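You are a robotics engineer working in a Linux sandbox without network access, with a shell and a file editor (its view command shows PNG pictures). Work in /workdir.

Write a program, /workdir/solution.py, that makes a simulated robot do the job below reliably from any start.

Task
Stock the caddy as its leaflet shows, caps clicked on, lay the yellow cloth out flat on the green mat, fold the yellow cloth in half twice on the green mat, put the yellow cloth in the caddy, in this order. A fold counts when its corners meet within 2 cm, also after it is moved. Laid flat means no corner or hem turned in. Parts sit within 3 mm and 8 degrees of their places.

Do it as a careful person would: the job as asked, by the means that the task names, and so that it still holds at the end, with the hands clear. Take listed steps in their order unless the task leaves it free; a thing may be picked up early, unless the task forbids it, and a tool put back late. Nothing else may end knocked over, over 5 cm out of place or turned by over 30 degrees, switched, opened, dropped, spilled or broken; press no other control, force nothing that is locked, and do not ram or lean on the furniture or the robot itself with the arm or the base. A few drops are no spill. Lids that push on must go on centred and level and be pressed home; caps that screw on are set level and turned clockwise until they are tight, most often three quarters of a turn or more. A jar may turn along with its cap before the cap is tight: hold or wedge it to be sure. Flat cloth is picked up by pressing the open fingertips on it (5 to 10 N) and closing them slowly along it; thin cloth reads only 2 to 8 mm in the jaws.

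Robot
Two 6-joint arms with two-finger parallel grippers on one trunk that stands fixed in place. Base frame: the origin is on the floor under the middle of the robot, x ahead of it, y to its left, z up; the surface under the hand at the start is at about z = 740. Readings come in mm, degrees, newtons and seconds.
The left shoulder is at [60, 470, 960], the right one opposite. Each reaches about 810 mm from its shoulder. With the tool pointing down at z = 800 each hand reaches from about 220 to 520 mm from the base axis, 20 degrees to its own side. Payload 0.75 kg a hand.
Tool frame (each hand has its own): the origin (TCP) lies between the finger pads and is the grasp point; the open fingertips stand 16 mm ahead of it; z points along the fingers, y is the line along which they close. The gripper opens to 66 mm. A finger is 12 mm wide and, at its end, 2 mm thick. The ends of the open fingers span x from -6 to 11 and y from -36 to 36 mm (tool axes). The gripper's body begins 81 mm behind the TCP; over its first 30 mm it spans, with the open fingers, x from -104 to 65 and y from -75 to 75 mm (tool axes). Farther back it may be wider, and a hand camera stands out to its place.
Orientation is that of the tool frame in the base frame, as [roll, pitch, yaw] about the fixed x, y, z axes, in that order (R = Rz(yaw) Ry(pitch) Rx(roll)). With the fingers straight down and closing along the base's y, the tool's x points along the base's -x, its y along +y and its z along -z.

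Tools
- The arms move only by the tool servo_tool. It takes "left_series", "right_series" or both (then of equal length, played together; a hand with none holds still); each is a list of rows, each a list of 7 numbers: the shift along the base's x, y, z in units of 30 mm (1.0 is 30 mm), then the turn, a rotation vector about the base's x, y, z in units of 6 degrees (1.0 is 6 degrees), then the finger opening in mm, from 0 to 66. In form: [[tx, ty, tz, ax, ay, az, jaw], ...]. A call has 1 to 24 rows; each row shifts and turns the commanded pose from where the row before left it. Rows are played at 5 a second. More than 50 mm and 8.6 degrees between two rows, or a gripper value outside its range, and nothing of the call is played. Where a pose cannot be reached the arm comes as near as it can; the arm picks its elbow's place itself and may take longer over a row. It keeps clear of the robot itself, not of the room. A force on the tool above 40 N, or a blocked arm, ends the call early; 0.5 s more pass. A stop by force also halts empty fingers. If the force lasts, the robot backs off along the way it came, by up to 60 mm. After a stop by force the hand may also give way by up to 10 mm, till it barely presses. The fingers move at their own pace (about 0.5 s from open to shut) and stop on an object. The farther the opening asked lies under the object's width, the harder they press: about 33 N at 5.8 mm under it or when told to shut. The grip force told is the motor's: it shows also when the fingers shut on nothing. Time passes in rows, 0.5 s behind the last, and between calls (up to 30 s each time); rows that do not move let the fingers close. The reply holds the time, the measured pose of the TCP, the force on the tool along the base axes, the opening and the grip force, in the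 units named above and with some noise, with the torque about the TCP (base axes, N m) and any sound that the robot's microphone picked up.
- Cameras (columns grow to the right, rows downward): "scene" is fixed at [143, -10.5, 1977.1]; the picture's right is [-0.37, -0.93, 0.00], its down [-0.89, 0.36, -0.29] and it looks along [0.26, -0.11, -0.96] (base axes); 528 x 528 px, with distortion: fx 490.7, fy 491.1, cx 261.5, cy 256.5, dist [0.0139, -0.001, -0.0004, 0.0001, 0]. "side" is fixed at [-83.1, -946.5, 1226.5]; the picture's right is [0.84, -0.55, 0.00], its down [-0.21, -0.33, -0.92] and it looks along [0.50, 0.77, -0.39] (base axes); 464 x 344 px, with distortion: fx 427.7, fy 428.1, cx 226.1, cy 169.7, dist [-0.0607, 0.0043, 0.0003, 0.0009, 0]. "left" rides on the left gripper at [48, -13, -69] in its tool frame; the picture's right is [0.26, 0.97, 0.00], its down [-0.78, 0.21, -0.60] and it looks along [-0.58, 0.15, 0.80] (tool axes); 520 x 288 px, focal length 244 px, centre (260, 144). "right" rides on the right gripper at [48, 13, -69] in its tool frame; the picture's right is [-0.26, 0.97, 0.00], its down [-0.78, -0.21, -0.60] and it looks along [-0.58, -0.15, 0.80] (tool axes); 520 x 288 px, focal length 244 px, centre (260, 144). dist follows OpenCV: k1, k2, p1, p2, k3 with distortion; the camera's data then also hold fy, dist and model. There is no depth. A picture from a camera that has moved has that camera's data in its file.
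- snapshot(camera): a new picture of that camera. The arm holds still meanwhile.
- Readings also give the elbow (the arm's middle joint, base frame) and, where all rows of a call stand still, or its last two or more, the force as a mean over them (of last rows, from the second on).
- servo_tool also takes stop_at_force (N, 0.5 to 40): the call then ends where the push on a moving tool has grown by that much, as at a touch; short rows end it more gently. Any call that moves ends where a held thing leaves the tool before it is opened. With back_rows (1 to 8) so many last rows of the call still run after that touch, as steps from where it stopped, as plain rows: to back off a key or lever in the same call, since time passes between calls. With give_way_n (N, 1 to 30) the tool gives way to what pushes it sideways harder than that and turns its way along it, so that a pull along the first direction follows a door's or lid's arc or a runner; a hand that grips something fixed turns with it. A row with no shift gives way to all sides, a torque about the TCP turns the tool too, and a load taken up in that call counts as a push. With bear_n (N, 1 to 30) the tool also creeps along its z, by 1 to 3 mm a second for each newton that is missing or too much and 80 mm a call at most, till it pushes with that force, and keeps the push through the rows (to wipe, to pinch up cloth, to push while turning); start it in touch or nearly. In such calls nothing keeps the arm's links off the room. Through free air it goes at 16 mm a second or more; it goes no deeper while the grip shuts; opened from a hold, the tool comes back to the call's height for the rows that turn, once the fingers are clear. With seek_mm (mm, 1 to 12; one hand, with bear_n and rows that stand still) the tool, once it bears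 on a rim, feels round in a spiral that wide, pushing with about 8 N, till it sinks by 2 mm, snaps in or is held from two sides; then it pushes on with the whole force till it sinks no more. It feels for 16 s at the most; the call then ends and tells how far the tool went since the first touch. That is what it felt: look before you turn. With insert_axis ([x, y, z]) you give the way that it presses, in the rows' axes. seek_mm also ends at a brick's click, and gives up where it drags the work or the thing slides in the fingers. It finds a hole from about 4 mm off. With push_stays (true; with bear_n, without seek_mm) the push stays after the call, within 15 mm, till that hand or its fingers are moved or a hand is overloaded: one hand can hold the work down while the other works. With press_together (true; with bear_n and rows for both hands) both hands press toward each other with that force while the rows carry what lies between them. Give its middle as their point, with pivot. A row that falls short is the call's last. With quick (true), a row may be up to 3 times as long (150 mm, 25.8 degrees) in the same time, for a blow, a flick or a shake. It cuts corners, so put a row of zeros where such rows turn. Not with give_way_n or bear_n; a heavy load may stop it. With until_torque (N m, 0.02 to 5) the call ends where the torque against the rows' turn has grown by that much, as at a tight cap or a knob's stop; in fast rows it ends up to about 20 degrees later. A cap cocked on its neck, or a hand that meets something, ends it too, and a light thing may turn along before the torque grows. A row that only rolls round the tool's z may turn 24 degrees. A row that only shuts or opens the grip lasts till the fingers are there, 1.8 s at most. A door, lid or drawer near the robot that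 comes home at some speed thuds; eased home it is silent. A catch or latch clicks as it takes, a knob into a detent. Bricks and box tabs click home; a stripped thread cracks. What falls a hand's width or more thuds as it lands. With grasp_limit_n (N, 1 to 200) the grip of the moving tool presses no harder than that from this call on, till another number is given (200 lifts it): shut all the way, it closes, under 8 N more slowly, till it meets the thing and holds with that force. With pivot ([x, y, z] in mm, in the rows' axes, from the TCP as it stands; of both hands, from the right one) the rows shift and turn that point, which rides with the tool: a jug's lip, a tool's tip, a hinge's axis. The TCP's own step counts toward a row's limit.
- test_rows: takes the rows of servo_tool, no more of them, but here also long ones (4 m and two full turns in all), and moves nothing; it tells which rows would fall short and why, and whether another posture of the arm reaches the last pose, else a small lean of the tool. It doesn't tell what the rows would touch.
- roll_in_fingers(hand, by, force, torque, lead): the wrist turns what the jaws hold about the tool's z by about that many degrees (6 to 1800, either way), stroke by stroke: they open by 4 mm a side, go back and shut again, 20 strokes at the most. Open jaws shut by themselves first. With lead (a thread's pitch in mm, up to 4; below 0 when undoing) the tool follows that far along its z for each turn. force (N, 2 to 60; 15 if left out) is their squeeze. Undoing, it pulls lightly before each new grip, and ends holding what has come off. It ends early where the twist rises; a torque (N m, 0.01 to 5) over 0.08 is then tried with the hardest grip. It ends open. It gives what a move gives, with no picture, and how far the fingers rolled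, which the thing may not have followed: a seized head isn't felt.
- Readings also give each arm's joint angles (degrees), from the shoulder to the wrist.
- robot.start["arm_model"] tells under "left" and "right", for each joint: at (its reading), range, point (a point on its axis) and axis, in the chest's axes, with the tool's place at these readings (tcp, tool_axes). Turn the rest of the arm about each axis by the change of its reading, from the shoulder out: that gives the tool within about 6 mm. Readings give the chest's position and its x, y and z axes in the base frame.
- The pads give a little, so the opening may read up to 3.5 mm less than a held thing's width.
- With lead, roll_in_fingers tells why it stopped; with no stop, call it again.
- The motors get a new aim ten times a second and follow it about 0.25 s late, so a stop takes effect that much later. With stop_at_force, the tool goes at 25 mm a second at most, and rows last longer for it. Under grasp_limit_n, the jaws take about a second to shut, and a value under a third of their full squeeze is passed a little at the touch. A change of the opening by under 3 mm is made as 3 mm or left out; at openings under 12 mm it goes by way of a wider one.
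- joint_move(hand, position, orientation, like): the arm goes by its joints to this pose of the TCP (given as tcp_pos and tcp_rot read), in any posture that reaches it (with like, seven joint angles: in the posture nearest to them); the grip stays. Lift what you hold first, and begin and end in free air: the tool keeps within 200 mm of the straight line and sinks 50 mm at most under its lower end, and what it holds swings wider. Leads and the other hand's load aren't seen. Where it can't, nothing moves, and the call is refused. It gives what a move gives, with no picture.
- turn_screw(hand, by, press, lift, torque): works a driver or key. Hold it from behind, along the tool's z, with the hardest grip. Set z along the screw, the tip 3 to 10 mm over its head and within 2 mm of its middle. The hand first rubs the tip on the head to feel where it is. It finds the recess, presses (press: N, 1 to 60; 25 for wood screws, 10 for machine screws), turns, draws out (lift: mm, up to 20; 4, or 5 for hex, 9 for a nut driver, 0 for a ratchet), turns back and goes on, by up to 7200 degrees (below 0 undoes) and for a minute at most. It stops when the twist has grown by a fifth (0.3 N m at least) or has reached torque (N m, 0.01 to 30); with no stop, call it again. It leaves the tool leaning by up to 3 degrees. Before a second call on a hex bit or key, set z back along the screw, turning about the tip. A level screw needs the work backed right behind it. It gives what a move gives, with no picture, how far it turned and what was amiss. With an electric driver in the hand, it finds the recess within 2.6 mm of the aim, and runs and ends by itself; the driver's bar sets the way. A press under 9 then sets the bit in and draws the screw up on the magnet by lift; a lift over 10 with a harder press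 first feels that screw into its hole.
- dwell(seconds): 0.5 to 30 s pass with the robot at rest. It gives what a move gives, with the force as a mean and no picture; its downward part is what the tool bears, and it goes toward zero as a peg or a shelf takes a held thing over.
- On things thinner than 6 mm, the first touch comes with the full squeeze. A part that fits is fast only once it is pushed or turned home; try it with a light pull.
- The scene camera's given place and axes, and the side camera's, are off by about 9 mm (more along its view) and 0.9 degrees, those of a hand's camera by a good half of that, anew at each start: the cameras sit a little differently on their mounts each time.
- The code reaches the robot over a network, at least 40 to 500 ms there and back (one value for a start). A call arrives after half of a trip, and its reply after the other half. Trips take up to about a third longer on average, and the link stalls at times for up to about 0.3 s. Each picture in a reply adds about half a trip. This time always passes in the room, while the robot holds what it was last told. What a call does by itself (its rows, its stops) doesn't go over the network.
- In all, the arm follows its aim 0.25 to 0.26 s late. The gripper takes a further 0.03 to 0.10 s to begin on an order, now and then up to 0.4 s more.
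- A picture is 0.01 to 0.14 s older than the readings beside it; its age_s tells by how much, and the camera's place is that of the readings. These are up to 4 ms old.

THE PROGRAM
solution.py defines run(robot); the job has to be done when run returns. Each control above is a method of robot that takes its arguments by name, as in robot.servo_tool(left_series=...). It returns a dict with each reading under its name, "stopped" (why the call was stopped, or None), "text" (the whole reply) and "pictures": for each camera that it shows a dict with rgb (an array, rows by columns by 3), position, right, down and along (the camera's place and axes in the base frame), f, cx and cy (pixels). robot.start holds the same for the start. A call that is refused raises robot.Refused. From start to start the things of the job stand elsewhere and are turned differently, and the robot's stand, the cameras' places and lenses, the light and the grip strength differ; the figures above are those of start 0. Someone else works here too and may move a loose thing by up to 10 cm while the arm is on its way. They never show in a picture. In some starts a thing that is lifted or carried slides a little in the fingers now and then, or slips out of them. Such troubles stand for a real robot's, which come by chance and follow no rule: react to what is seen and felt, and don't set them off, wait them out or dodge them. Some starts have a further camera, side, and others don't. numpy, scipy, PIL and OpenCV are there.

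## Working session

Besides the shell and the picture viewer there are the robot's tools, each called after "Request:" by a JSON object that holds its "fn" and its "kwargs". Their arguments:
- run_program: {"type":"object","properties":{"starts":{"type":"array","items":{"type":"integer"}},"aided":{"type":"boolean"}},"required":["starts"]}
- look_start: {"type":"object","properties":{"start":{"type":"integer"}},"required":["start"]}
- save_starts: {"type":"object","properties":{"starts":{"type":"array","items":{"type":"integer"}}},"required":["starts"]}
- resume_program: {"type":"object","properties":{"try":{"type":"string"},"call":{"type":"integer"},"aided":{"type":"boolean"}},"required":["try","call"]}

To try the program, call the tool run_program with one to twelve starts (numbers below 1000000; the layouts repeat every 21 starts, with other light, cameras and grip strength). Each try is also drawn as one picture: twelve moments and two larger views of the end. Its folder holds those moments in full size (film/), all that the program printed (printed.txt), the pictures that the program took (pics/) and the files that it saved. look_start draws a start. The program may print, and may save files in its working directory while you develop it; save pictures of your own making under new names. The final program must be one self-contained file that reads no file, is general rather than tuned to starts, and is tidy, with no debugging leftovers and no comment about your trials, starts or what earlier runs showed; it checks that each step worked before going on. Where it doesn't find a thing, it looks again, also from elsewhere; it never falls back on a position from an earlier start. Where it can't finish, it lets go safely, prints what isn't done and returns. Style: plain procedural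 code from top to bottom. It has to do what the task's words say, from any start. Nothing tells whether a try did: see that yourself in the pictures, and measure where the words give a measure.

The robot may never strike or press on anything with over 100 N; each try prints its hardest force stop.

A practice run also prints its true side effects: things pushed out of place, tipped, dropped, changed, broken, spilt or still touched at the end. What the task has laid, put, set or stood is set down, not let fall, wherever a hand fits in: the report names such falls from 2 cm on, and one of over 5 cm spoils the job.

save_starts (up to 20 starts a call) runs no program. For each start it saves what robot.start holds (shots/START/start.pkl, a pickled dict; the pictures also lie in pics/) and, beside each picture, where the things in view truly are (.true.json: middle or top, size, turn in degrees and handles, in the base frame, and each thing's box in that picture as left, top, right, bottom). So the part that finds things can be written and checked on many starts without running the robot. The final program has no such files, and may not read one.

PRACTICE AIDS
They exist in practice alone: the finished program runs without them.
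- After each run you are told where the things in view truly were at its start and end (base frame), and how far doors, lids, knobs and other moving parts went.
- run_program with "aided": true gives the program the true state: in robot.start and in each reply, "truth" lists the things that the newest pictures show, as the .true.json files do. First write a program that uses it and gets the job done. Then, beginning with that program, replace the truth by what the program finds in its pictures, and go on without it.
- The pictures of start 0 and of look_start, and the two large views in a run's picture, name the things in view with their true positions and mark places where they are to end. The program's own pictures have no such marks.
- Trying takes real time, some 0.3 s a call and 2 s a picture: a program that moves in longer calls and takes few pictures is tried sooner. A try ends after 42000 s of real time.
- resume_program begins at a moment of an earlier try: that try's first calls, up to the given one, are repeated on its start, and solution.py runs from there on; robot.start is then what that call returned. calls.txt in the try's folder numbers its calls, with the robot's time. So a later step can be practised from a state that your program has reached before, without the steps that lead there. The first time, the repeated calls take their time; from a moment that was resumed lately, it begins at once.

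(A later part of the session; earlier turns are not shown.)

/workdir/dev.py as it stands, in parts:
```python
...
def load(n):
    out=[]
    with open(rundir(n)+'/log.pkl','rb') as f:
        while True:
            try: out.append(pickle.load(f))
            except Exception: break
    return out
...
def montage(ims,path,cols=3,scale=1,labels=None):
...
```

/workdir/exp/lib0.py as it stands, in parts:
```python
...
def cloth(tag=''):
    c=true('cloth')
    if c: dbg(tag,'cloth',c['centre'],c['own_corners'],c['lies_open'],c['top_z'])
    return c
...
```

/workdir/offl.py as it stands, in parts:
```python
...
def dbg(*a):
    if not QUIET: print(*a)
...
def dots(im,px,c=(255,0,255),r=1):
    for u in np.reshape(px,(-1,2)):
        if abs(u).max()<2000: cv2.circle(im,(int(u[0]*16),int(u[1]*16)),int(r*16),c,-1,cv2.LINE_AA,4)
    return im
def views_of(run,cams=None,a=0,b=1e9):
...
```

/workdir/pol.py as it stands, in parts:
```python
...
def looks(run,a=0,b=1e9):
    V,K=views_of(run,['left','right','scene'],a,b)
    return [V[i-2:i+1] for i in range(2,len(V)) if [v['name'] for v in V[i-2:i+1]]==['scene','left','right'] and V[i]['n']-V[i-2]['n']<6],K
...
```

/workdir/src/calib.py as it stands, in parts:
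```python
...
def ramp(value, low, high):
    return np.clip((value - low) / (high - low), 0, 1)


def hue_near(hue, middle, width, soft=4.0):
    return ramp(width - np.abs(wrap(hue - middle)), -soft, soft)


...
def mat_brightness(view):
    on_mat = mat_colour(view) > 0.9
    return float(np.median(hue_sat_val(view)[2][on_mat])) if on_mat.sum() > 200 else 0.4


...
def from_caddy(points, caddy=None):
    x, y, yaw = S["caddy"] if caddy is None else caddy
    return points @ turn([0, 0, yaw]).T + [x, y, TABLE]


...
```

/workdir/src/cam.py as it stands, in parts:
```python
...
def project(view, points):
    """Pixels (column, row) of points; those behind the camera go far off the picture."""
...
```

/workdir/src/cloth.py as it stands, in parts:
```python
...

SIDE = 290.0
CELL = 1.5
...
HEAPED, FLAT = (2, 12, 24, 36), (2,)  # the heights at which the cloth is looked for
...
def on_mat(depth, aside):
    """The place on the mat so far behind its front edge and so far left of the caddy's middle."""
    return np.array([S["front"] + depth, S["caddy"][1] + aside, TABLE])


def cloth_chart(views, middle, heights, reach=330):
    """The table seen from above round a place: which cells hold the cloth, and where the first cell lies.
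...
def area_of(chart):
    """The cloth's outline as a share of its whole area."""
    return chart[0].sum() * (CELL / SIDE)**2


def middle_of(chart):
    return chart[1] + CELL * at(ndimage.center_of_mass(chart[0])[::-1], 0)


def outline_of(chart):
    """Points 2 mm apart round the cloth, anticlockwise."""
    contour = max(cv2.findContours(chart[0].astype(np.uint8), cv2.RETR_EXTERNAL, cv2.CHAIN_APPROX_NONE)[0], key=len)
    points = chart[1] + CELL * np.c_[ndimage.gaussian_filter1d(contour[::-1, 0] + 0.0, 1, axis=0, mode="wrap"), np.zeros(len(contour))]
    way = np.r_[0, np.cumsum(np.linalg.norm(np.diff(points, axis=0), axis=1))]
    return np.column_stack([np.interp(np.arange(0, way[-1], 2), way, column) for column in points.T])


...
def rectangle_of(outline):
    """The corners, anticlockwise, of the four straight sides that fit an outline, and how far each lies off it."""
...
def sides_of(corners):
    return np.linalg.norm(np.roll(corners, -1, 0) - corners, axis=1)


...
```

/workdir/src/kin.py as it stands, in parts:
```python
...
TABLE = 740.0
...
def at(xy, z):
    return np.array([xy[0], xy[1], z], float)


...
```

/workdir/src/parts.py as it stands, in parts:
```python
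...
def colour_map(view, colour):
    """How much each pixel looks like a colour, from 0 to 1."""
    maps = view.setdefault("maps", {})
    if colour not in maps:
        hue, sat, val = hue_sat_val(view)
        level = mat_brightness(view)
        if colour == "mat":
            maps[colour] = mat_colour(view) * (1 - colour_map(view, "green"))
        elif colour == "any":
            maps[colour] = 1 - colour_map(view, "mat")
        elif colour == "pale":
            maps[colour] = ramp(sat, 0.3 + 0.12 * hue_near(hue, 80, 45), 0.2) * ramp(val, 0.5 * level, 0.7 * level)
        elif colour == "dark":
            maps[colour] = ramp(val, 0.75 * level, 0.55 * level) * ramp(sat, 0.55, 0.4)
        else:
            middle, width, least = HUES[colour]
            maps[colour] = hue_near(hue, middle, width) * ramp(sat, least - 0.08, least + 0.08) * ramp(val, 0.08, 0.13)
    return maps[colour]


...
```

```bash
cd /workdir && grep -H "FOLD2\|\] END\|\] hang\|\] laid\|scooped\|transfer" runs/02[1-9]_*/dbg.txt | sed -e 's/runs.//; s/.dbg.txt//; s/, /,/g' | cut -c1-170 | grep -v "^02[78]" | tail -52; ls runs | tail -22 | tr '\n' ' '
```

```text
021_start9:[339 633s] FOLD2 [[452,-89,741],[456,-99,750],[510,102,741],[430,-110,742]] 0.3 786.0 [65.8,66.1] 
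021_start9:[339 633s] transfer b
021_start9:[346 644s] scooped True [ 2.9  7.3 -1.3]
021_start9:[356 659s] hang [[541,-305,783],[542,-311,790],[551,-229,745],[470,-288,780]] 0.12 934.0 [65.8,5.2] 
021_start9:[359 662s] laid [[507,-301,759],[523,-324,745],[541,-230,752],[449,-305,745]] 0.24 804.0 [65.8,5.2] 
021_start9:[367 673s] END [[508,-303,757],[521,-328,745],[541,-229,752],[448,-305,745]] 0.28 786.0 [65.8,66.1] 
022_start13:[135 229s] FOLD2 [[443,-118,741],[462,153,741],[457,160,742],[443,-115,743]] 0.46 759.0 [66.1,65.8] 
022_start13:[135 229s] transfer a
022_start13:[149 251s] hang [[556,-268,751],[554,-180,758],[555,-175,763],[580,-272,767]] 0.15 922.0 [66.1,3.8] 
022_start13:[152 255s] laid [[550,-272,746],[542,-180,747],[533,-182,748],[541,-269,757]] 0.25 793.0 [66.1,3.8] 
022_start13:[160 264s] END [[549,-275,746],[542,-177,748],[534,-180,748],[540,-271,760]] 0.25 790.0 [66.1,66.1] 
022_start14:[225 420s] FOLD2 [[389,-1,745],[343,83,741],[442,81,741],[470,-3,744]] 0.29 780.0 [65.8,66.1] 
022_start14:[225 420s] transfer b
022_start14:[229 429s] scooped False [ 24.  -10.4  51.4]
022_start14:[240 444s] hang [[389,-1,745],[343,83,741],[442,81,741],[470,-3,744]] 0.29 780.0 [65.8,0.0] 
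022_start14:[243 448s] laid [[389,-1,745],[343,83,741],[442,81,741],[470,-3,744]] 0.29 780.0 [65.8,0.0] 
022_start14:[251 460s] END [[389,-1,745],[343,83,741],[442,81,741],[470,-3,744]] 0.29 780.0 [65.8,65.8] 
022_start19:[245 459s] FOLD2 [[469,-36,741],[450,-104,776],[627,-156,741],[536,-13,767]] 0.23 806.0 [66.0,65.8] 
022_start19:[245 459s] transfer c
022_start19:[252 472s] scooped True [ 6.5 -8.9  1. ]
022_start19:[263 487s] hang [[469,-36,741],[450,-104,776],[627,-156,741],[536,-13,767]] 0.23 806.0 [66.0,0.0] 
022_start19:[266 491s] laid [[469,-36,741],[450,-104,776],[627,-156,741],[536,-13,767]] 0.23 806.0 [66.0,0.0] 
022_start19:[274 501s] END [[469,-36,741],[450,-104,776],[627,-156,741],[536,-13,767]] 0.23 806.0 [66.0,66.0] 
022_start3:[118 210s] FOLD2 [[524,22,742],[486,85,754],[513,91,746],[530,8,741]] 0.3 776.0 [65.8,66.0] 
022_start3:[118 210s] transfer c
022_start3:[125 223s] scooped True [ 9.4 10.5 -1.2]
022_start3:[136 237s] hang [[594,-188,829],[581,-151,772],[595,-131,769],[566,-235,810]] 0.1 923.0 [65.8,3.6] 
022_start3:[139 242s] laid [[605,-264,745],[565,-188,745],[599,-183,745],[598,-287,745]] 0.27 796.0 [65.8,3.6] 
022_start3:[147 251s] END [[605,-264,746],[561,-188,745],[600,-183,745],[599,-287,745]] 0.28 791.0 [65.8,65.8] 
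022_start6:[123 197s] FOLD2 [[456,-53,741],[465,16,744],[475,20,741],[445,-39,743]] 0.29 772.0 [65.8,66.0] 
022_start6:[123 197s] transfer b
022_start6:[130 208s] scooped True [ 2.6 10.1 -1. ]
022_start6:[141 222s] hang [[575,-303,779],[513,-186,745],[509,-155,772],[585,-309,784]] 0.16 926.0 [65.8,2.5] 
022_start6:[144 226s] laid [[502,-345,745],[496,-195,745],[499,-157,758],[507,-346,746]] 0.28 795.0 [65.8,2.5] 
022_start6:[152 236s] END [[502,-345,745],[497,-195,745],[499,-157,757],[507,-346,746]] 0.3 781.0 [65.8,65.5] 
022_start7:[159 264s] FOLD2 [[487,-23,746],[484,-25,746],[418,106,741],[441,87,741]] 0.32 773.0 [65.6,66.0] 
022_start7:[159 264s] transfer c
022_start7:[166 276s] scooped True [ 0.9  8.9 -1.1]
022_start7:[177 292s] hang [[560,-201,864],[556,-183,856],[535,-172,745],[531,-142,764]] 0.11 945.0 [65.6,3.7] 
022_start7:[180 296s] laid [[542,-328,745],[546,-274,748],[529,-184,745],[525,-192,747]] 0.23 808.0 [65.6,3.7] 
022_start7:[188 304s] END [[542,-331,745],[547,-270,746],[529,-184,745],[525,-187,747]] 0.26 785.0 [65.6,65.8] 
025_start3:[31 206s] FOLD2 [[545,85,741],[495,174,741],[506,171,743],[545,71,741]] 0.3 768.0 [66.0,66.0] 
025_start3:[38 219s] scooped True [10.6 11.7 -1.6]
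025_start3:[47 233s] hang [[587,-208,832],[555,-132,768],[581,-122,778],[575,-219,841]] 0.09 942.0 [66.0,3.7] 
025_start3:[50 237s] laid [[614,-259,745],[546,-175,749],[579,-180,749],[595,-272,745]] 0.27 801.0 [66.0,3.7] 
025_start3:[56 246s] END [[614,-255,746],[545,-174,749],[578,-179,749],[596,-268,745]] 0.3 782.0 [66.0,65.8] 
026_start6:[35 203s] FOLD2 [[362,107,741],[409,151,741],[413,164,742],[368,98,742]] 0.26 780.0 [66.0,66.0] 
026_start6:[42 215s] scooped True [ 8.7 10.1 -2.6]
026_start6:[51 231s] hang [[454,-118,741],[408,-103,744],[580,-175,768],[550,-192,758]] 0.15 909.0 [66.0,2.0] 
026_start6:[54 234s] laid [[464,-113,741],[433,-94,753],[570,-184,764],[538,-201,745]] 0.28 802.0 [66.0,2.0] 
026_start6:[60 242s] END [[464,-114,741],[434,-99,742],[570,-184,764],[538,-200,745]] 0.29 799.0 [66.0,66.0] 
029_start3:[36 207s] FOLD2 [[487,157,741],[492,213,746],[500,195,743],[493,165,742]] 0.28 762.0 [66.0,65.5] 
021_start9 022_start1 022_start10 022_start11 022_start13 022_start14 022_start19 022_start2 022_start3 022_start5 022_start6 022_start7 022_start9 023_start3 024_start6 025_start3 026_start6 027_start3 028_start6 029_start3 030_start6 031_start6 
```

```bash
cd /workdir && cat offl.py dev.py | head -60; cat > t26.py <<'E'
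import sys,re,ast,glob
import numpy as np
np.set_printoptions(precision=0,suppress=True,linewidth=200)
for f in sorted(glob.glob('runs/022_start*/dbg.txt')):
    L=open(f).read().split('\n')
    for i,l in enumerate(L):
        if '] see' in l or 'gave up' in l:
            a=float(L[i+1].split('area')[1].split()[0])
            if a>0.93:
                c=np.array(ast.literal_eval(re.search(r'\[\[.*\]\]',l)[0]))
                print(f[9:16],l.split()[0],np.linalg.norm((np.roll(c,-1,0)-c)[:,:2],axis=1),c[:,2]-740,l.split(']]')[1][:12],L[i+1].split('area')[1][:40],c.mean(0)[:2])
E
python3 t26.py; grep "FOLD2\|END" runs/021_start{13,1}/dbg.txt | cut -c1-150
```

```text
# offline helpers: load the source modules without a robot
from dev import *
import os
def dbg(*a):
    if not QUIET: print(*a)
QUIET=False
for m in ('kin','cam','motion','calib','survey','parts','stock','cloth','fold'):
    if os.path.exists(f'/workdir/src/{m}.py'): exec(open(f'/workdir/src/{m}.py').read())
class FakeRobot:
    Refused=RuntimeError
    def __init__(s,start): s.start=start
    def snapshot(s,camera): return {'pictures':{camera:s.pic}}
def view_of(p):
    S['reading']=p['read'];S['robot'].pic=p
    v=look(p['cam']);v['n']=p['n'];v['truth']=p.get('truth');return v
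def fresh(run):
    L=load(run);begin(FakeRobot(L[0][3]));return L
def dots(im,px,c=(255,0,255),r=1):
    for u in np.reshape(px,(-1,2)):
        if abs(u).max()<2000: cv2.circle(im,(int(u[0]*16),int(u[1]*16)),int(r*16),c,-1,cv2.LINE_AA,4)
    return im
def views_of(run,cams=None,a=0,b=1e9):
    L=fresh(run);st=[]
    with open(run+'/state.pkl','rb') as f:
        while True:
            try: st.append(pickle.load(f))
            except EOFError: break
    rb=S['robot'];S.update(st[-1][1][0]);S['robot']=rb
    return [view_of(p) for p in pics(run,cams) if a<=p['n']<=b and p['read'] is not None],st[-1][1][1]
import pickle,glob,numpy as np,cv2
np.set_printoptions(precision=2,suppress=True,linewidth=200)
def rundir(n):
    return glob.glob('/workdir/runs/%03d_*'%int(n))[0] if str(n).isdigit() else n
def load(n):
    out=[]
    with open(rundir(n)+'/log.pkl','rb') as f:
        while True:
            try: out.append(pickle.load(f))
            except Exception: break
    return out
def pics(n,cam=None):
    out=[];last=None
    for i,name,kw,rep in load(n):
        if 'time' in rep: last=rep
        for c,p in (rep.get('pictures') or {}).items():
            if cam is None or c in cam:
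                p=dict(p);p['n']=i;p['cam']=c;p['read']=last;p['truth']=rep.get('truth');out.append(p)
    return out
def montage(ims,path,cols=3,scale=1,labels=None):
    o=[]
    h=max(i.shape[0] for i in ims);w=max(i.shape[1] for i in ims)
    for k,im in enumerate(ims):
        if im.ndim==2: im=np.dstack([im]*3)
        b=np.zeros((h,w,3),np.uint8);b[:im.shape[0],:im.shape[1]]=im
        b=cv2.resize(b,None,fx=scale,fy=scale,interpolation=cv2.INTER_CUBIC if scale>1 else cv2.INTER_AREA)
        b=np.ascontiguousarray(b[:,:,::-1])
        if labels: cv2.putText(b,str(labels[k]),(4,18),0,0.6,(255,0,255),2)
        o.append(b)
    while len(o)%cols:o.append(np.zeros_like(o[0]))
    cv2.imwrite(path,np.vstack([np.hstack(o[i:i+cols]) for i in range(0,len(o),cols)]),[cv2.IMWRITE_JPEG_QUALITY,92])
start1/ [203 [ 82. 183. 146.  71.] [1 9 1 1]  0.27 796.0   0.94 flaw 53.9 [306. 208. 294. 291.] [495. -23.]
start13 [97 [296. 296. 293. 292.] [1 1 1 1]  0.98 748.0   1.05 flaw 4.9 [297. 295. 292. 299.] [435.  46.]
start14 [169 [287. 255. 294. 243.] [1 5 1 1]  0.87 769.0   0.94 flaw 9.8 [254. 303. 277. 288.] [472.  33.]
start14 [181 [295. 294. 294. 296.] [1 7 1 1]  1.0 747.0 [  1.06 flaw 5.4 [295. 299. 295. 298.] [446.  31.]
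start19 [201 [ 71. 184. 169.  71.] [ 1 36  1 27]  0.23 806.0   1.0 flaw 12.9 [294. 285. 287. 293.] [[3 [520. -77.]
start3/ [74 [287. 290. 295. 295.] [3 1 2 1]  0.99 753.0   1.04 flaw 7.1 [302. 298. 289. 291.] [482.  42.]
start5/ [184 [240. 269. 278. 292.] [11  1  2  1]  0.91 764.0   0.97 flaw 16.2 [271. 282. 306. 287.] [481. -16.]
start5/ [196 [268. 288. 297. 292.] [11  1  5 -1]  0.99 754.0   1.05 flaw 12.3 [291. 289. 303. 304.] [436. -10.]
start6/ [67 [286. 262. 242. 279.] [ 4  3 43  1]  0.92 783.0   0.97 flaw 24.3 [283. 284. 285. 294.] [468.  40.]
start6/ [79 [295. 295. 289. 295.] [ 3  3 10  5]  0.98 750.0   1.06 flaw 5.2 [297. 293. 297. 300.] [431.  46.]
start7/ [115 [292. 294. 293. 291.] [1 7 5 1]  0.98 754.0   1.04 flaw 7.0 [290. 296. 294. 299.] [441.  39.]
start9/ [144 [293. 294. 286. 276.] [ 6  1  3 12]  0.98 754.0   0.99 flaw 43.1 [293. 292. 292. 299.] [446.   8.]
start9/ [177 [293. 283. 287. 276.] [12  2  3 14]  0.95 755.0   0.96 flaw 45.4 [293. 295. 282. 290.] [430.  13.]
start9/ [198 [258. 295. 257. 279.] [1 2 4 9]  0.86 773.0   0.94 flaw 16.6 [261. 295. 266. 300.] [[ [482.  39.]
runs/021_start13/dbg.txt:[191 353s] FOLD2 [[444, -120, 743], [434, -111, 742], [413, -58, 741], [440, -120, 747]] 0.22 784.0 [65.8, 65.8] 
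runs/021_start13/dbg.txt:[219 387s] END [[513, -351, 751], [505, -343, 748], [494, -292, 745], [509, -348, 756]] 0.23 787.0 [65.8, 66.1] 
runs/021_start1/dbg.txt:[298 575s] FOLD2 [[321, -51, 741], [434, 82, 748], [436, -67, 746], [436, -56, 741]] 0.23 799.0 [65.8, 65.8] 
runs/021_start1/dbg.txt:[327 615s] END [[321, -51, 741], [434, 82, 748], [437, -68, 746], [436, -56, 741]] 0.23 799.0 [65.8, 66.1] 
```

```bash
cd /workdir && python3 - <<'E'
import re
p='src/parts.py';s=open(p).read()
s=s.replace("""            maps[colour] = hue_near(hue, middle, width) * ramp(sat, least - 0.08, least + 0.08) * ramp(val, 0.08, 0.13)
""","""            dim = 0.5 * level if colour == "cloth" else 0.08
            maps[colour] = hue_near(hue, middle, width) * ramp(sat, least - 0.08, least + 0.08) * ramp(val, dim, 1.6 * dim)
""")
open(p,'w').write(s)
p='src/cloth.py';s=open(p).read();s=s.replace("SIDE = 290.0","SIDE = 294.0");open(p,'w').write(s)
E
cat > t27.py <<'E'
from offl import *
from pol import looks
QUIET=True
sets,K=looks('runs/022_start9',140,180)
for vs in sets:
    m=middle_of(cloth_chart(vs[:1],on_mat(250,270),(10,),520));ch=cloth_chart(vs,m,FLAT);c,f=rectangle_of(outline_of(ch));print(vs[1]['n'],area_of(ch),f,sides_of(c),[mat_brightness(v) for v in vs])
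ims=[]
for st,n in ((13,97),(7,115),(3,74)):
    V,K=views_of(f'runs/022_start{st}',['left','right'],n+1,n+6)
    for v in V[:2]:
        c=[t for t in v['truth'] or [] if t['name']=='yellow cloth'][0];cs=from_caddy(np.array(c['own_corners'])-at(K['c0'],TABLE))
        im=v['rgb'].copy();im[v['free']==0]//=2;dots(im,project(v,cs),(255,0,0),2.5);ims.append(im)
montage(ims,'v/a.jpg',cols=2)
E
python3 t27.py
```

```text
143 0.9580643481882547 42.76445449948855 [292.41 291.57 292.78 299.29] [0.4025577902793884, 0.374994695186615, 0.42895299196243286]
164 0.8398323615160348 25.587989131998217 [265.35 295.36 250.39 284.79] [0.40295568108558655, 0.3868445158004761, 0.4018757939338684]
176 0.9293263223656808 45.36368130078225 [293.12 295.13 282.23 289.43] [0.4025896191596985, 0.3906838297843933, 0.38584771752357483]
```

View /workdir/v/a.jpg

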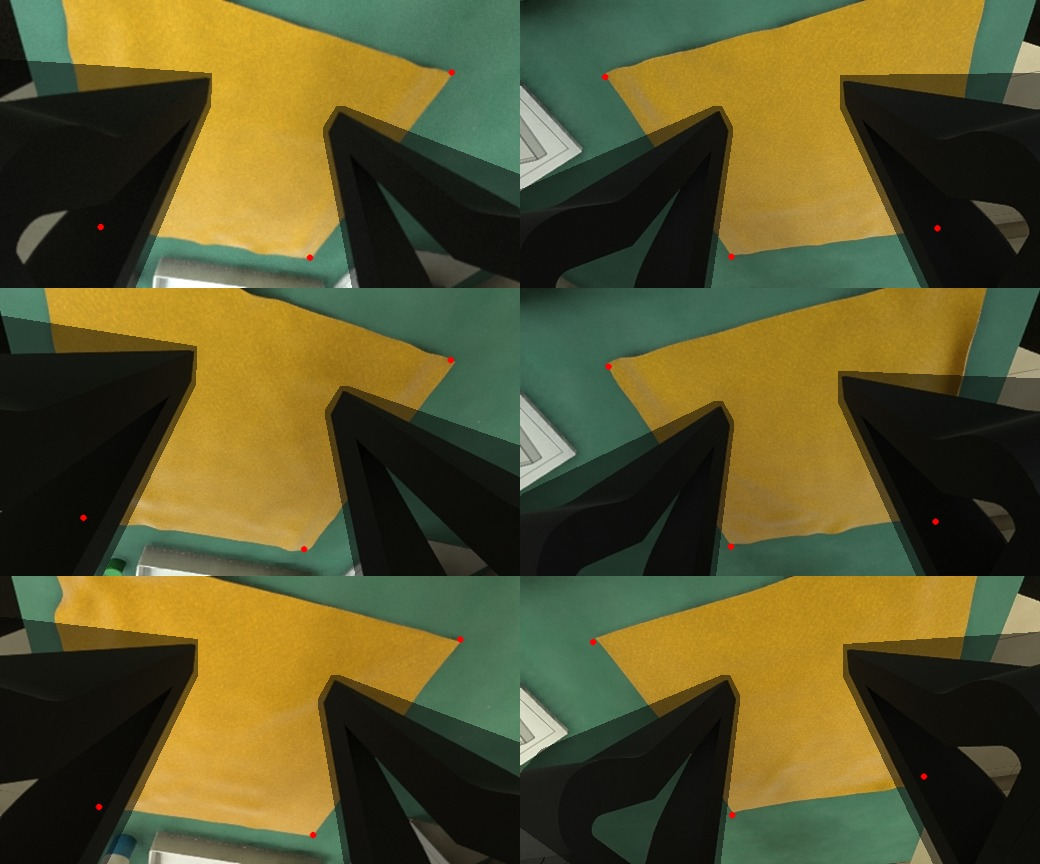

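```bash
cd /workdir && cat > t27.py <<'E'
from offl import *
from pol import looks
QUIET=True
sets,K=looks('runs/022_start9',140,146)
vs=sets[0]
m=middle_of(cloth_chart(vs[:1],on_mat(250,270),(10,),520));ch=cloth_chart(vs,m,FLAT);o=outline_of(ch);ims=[]
for v in vs[1:]:
    im=np.clip(v['rgb']*1.5,0,255).astype(np.uint8);im[v['free']==0]//=2;dots(im,project(v,o[::3]),(255,0,0),1);ims+=[im,(colour_map(v,'cloth')*v['free']*255).astype(np.uint8)]
montage(ims,'v/a.jpg',cols=2,scale=.8)
E
python3 t27.py
```

```text
(no output)
```

View /workdir/v/a.jpg

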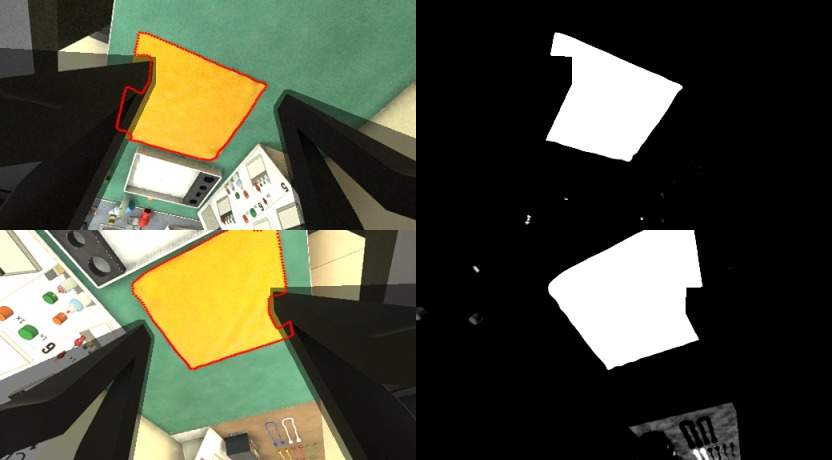

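```bash
cd /workdir && grep -B3 -A1 "STOP" runs/022_start14/dbg.txt | grep -v "held thing" | cut -c1-230 | head -14; echo; grep -B3 "STOP" runs/022_start19/dbg.txt | cut -c1-230 | grep -v "held thing" | sed -n 1,60p | grep -B2 STOP | head -12; grep -B2 STOP runs/022_start2/dbg.txt | grep -v "held thing"| grep -B2 STOP | cut -c1-250; python3 - <<'E'
from dev import *
for st in (14,19):
    L=load(f'runs/022_start{st}')
    for i,(n,name,kw,rep) in enumerate(L):
        s=rep.get('stopped')
        if s and 'held' not in s: print(st,n,s[:60],[(h,np.round(rep[h+'_tcp_pos']),np.round(rep[h+'_tcp_rot']),np.round(rep[h+'_contact_force'])) for h in('left','right') if h+'_series' in kw])
E
```

```text
[69 133s]   hem 292 False
[69 133s]   grips 292 [('left', array([426.,  13.]), -143), ('right', array([274., -95.]), 37)]
[72 138s] lost 0
[74 142s] STOP None [('left hand out of reach, approached as far as the arm can', 'row 1 (row 1: the arm would meet the other arm; short by 14.0 mm and 1.0 degrees)'), ('right hand out of reach, approached as far as the arm can', 
[76 146s] STOP None [('right hand out of reach, approached as far as the arm can', 'row 1 (row 1: the arm would meet the other arm; short by 13.0 mm and 1.0 degrees)')]
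[77 148s] STOP stopped in row 3 (right hand): the force on the tool passed its limit at 40 N (the readings are from after the stop) (hand on the other arm); the commanded pose is now the measured one [('right hand out of reach, ap
[82 156s] see 3 [[382, 130, 749], [323, 150, 752], [456, -7, 741], [287, -127, 750]] 0.44 802.0 [66.1, 66.1] 
--
[124 236s]   hem 114 False
[124 236s]   grips 114 [('left', array([600., 157.]), -66), ('right', array([468., -41.]), 54)]
[127 240s] lost 0
[133 253s] pinch [('left', array([596.4, 152. , 741.5]), 2.9), ('right', array([469.8, -41. , 739.7]), 2.9)] [12.2, 12.9]
--
[181 341s] see 8 [[304, -124, 741], [292, 171, 747], [586, 185, 741], [600, -109, 741]] 1.0 747.0 [65.8, 65.5] 

[110 215s]   grips 152 [('left', array([305.,  95.]), -148), ('right', array([ 292., -216.]), 32)]
[113 220s] lost 0
[117 227s] STOP stopped in row 3 (right hand): the force on the tool passed its limit at 40 N (the readings are from after the stop); the commanded pose is now the measured one []
--
[125 240s]   grips 196 [('left', array([389., -54.]), -118), ('right', array([ 285., -217.]), 32)]
[128 244s] lost 0
[130 248s] STOP stopped in row 1 (right hand): the force on the tool passed its limit at 40 N (the readings are from after the stop); the commanded pose is now the measured one []
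--
[245 459s] transfer c
[246 462s] scoop strain 11.094342075096105
[252 472s] STOP stopped in row 5 (right hand): the force on the tool passed its limit at 43 N (the readings are from after the stop); the commanded pose is now the measured one []
[70 120s] pinch [('left', array([453.9, 325.5, 740. ]), 8.4), ('right', array([431.8,  67.5, 741.9]), 4.0)] [28.1, 23.1]
[80 131s] stretched 8 355
[82 139s] STOP None [('right hand out of reach, approached as far as the arm can', "row 1 (row 1: the arm can't take that pose from this posture; short by 0.0 mm and 3.0 degrees)")]
14 77 stopped in row 3 (right hand): the force on the tool passed  [('left', array([423.,   3., 824.]), array([179.,  -2.,  32.]), array([ 2., -9.,  7.])), ('right', array([272., -93., 783.]), array([-178.,   -3., -143.]), array([ 1.,  5., -2.]))]
19 117 stopped in row 3 (right hand): the force on the tool passed  [('left', array([301.,  93., 758.]), array([180.,   0.,  33.]), array([-0.,  1.,  3.])), ('right', array([ 301., -200.,  772.]), array([ 179.,    3., -147.]), array([-2.,  0.,  5.]))]
19 130 stopped in row 1 (right hand): the force on the tool passed  [('left', array([391., -45., 767.]), array([-179.,   35.,   64.]), array([ 4., -4., -3.])), ('right', array([ 288., -211.,  773.]), array([ 179.,    1., -147.]), array([ 1.,  3., -0.]))]
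19 252 stopped in row 5 (right hand): the force on the tool passed  [('right', array([396., -77., 780.]), array([132.,  -1., 180.]), array([-0., -0.,  2.]))]
```

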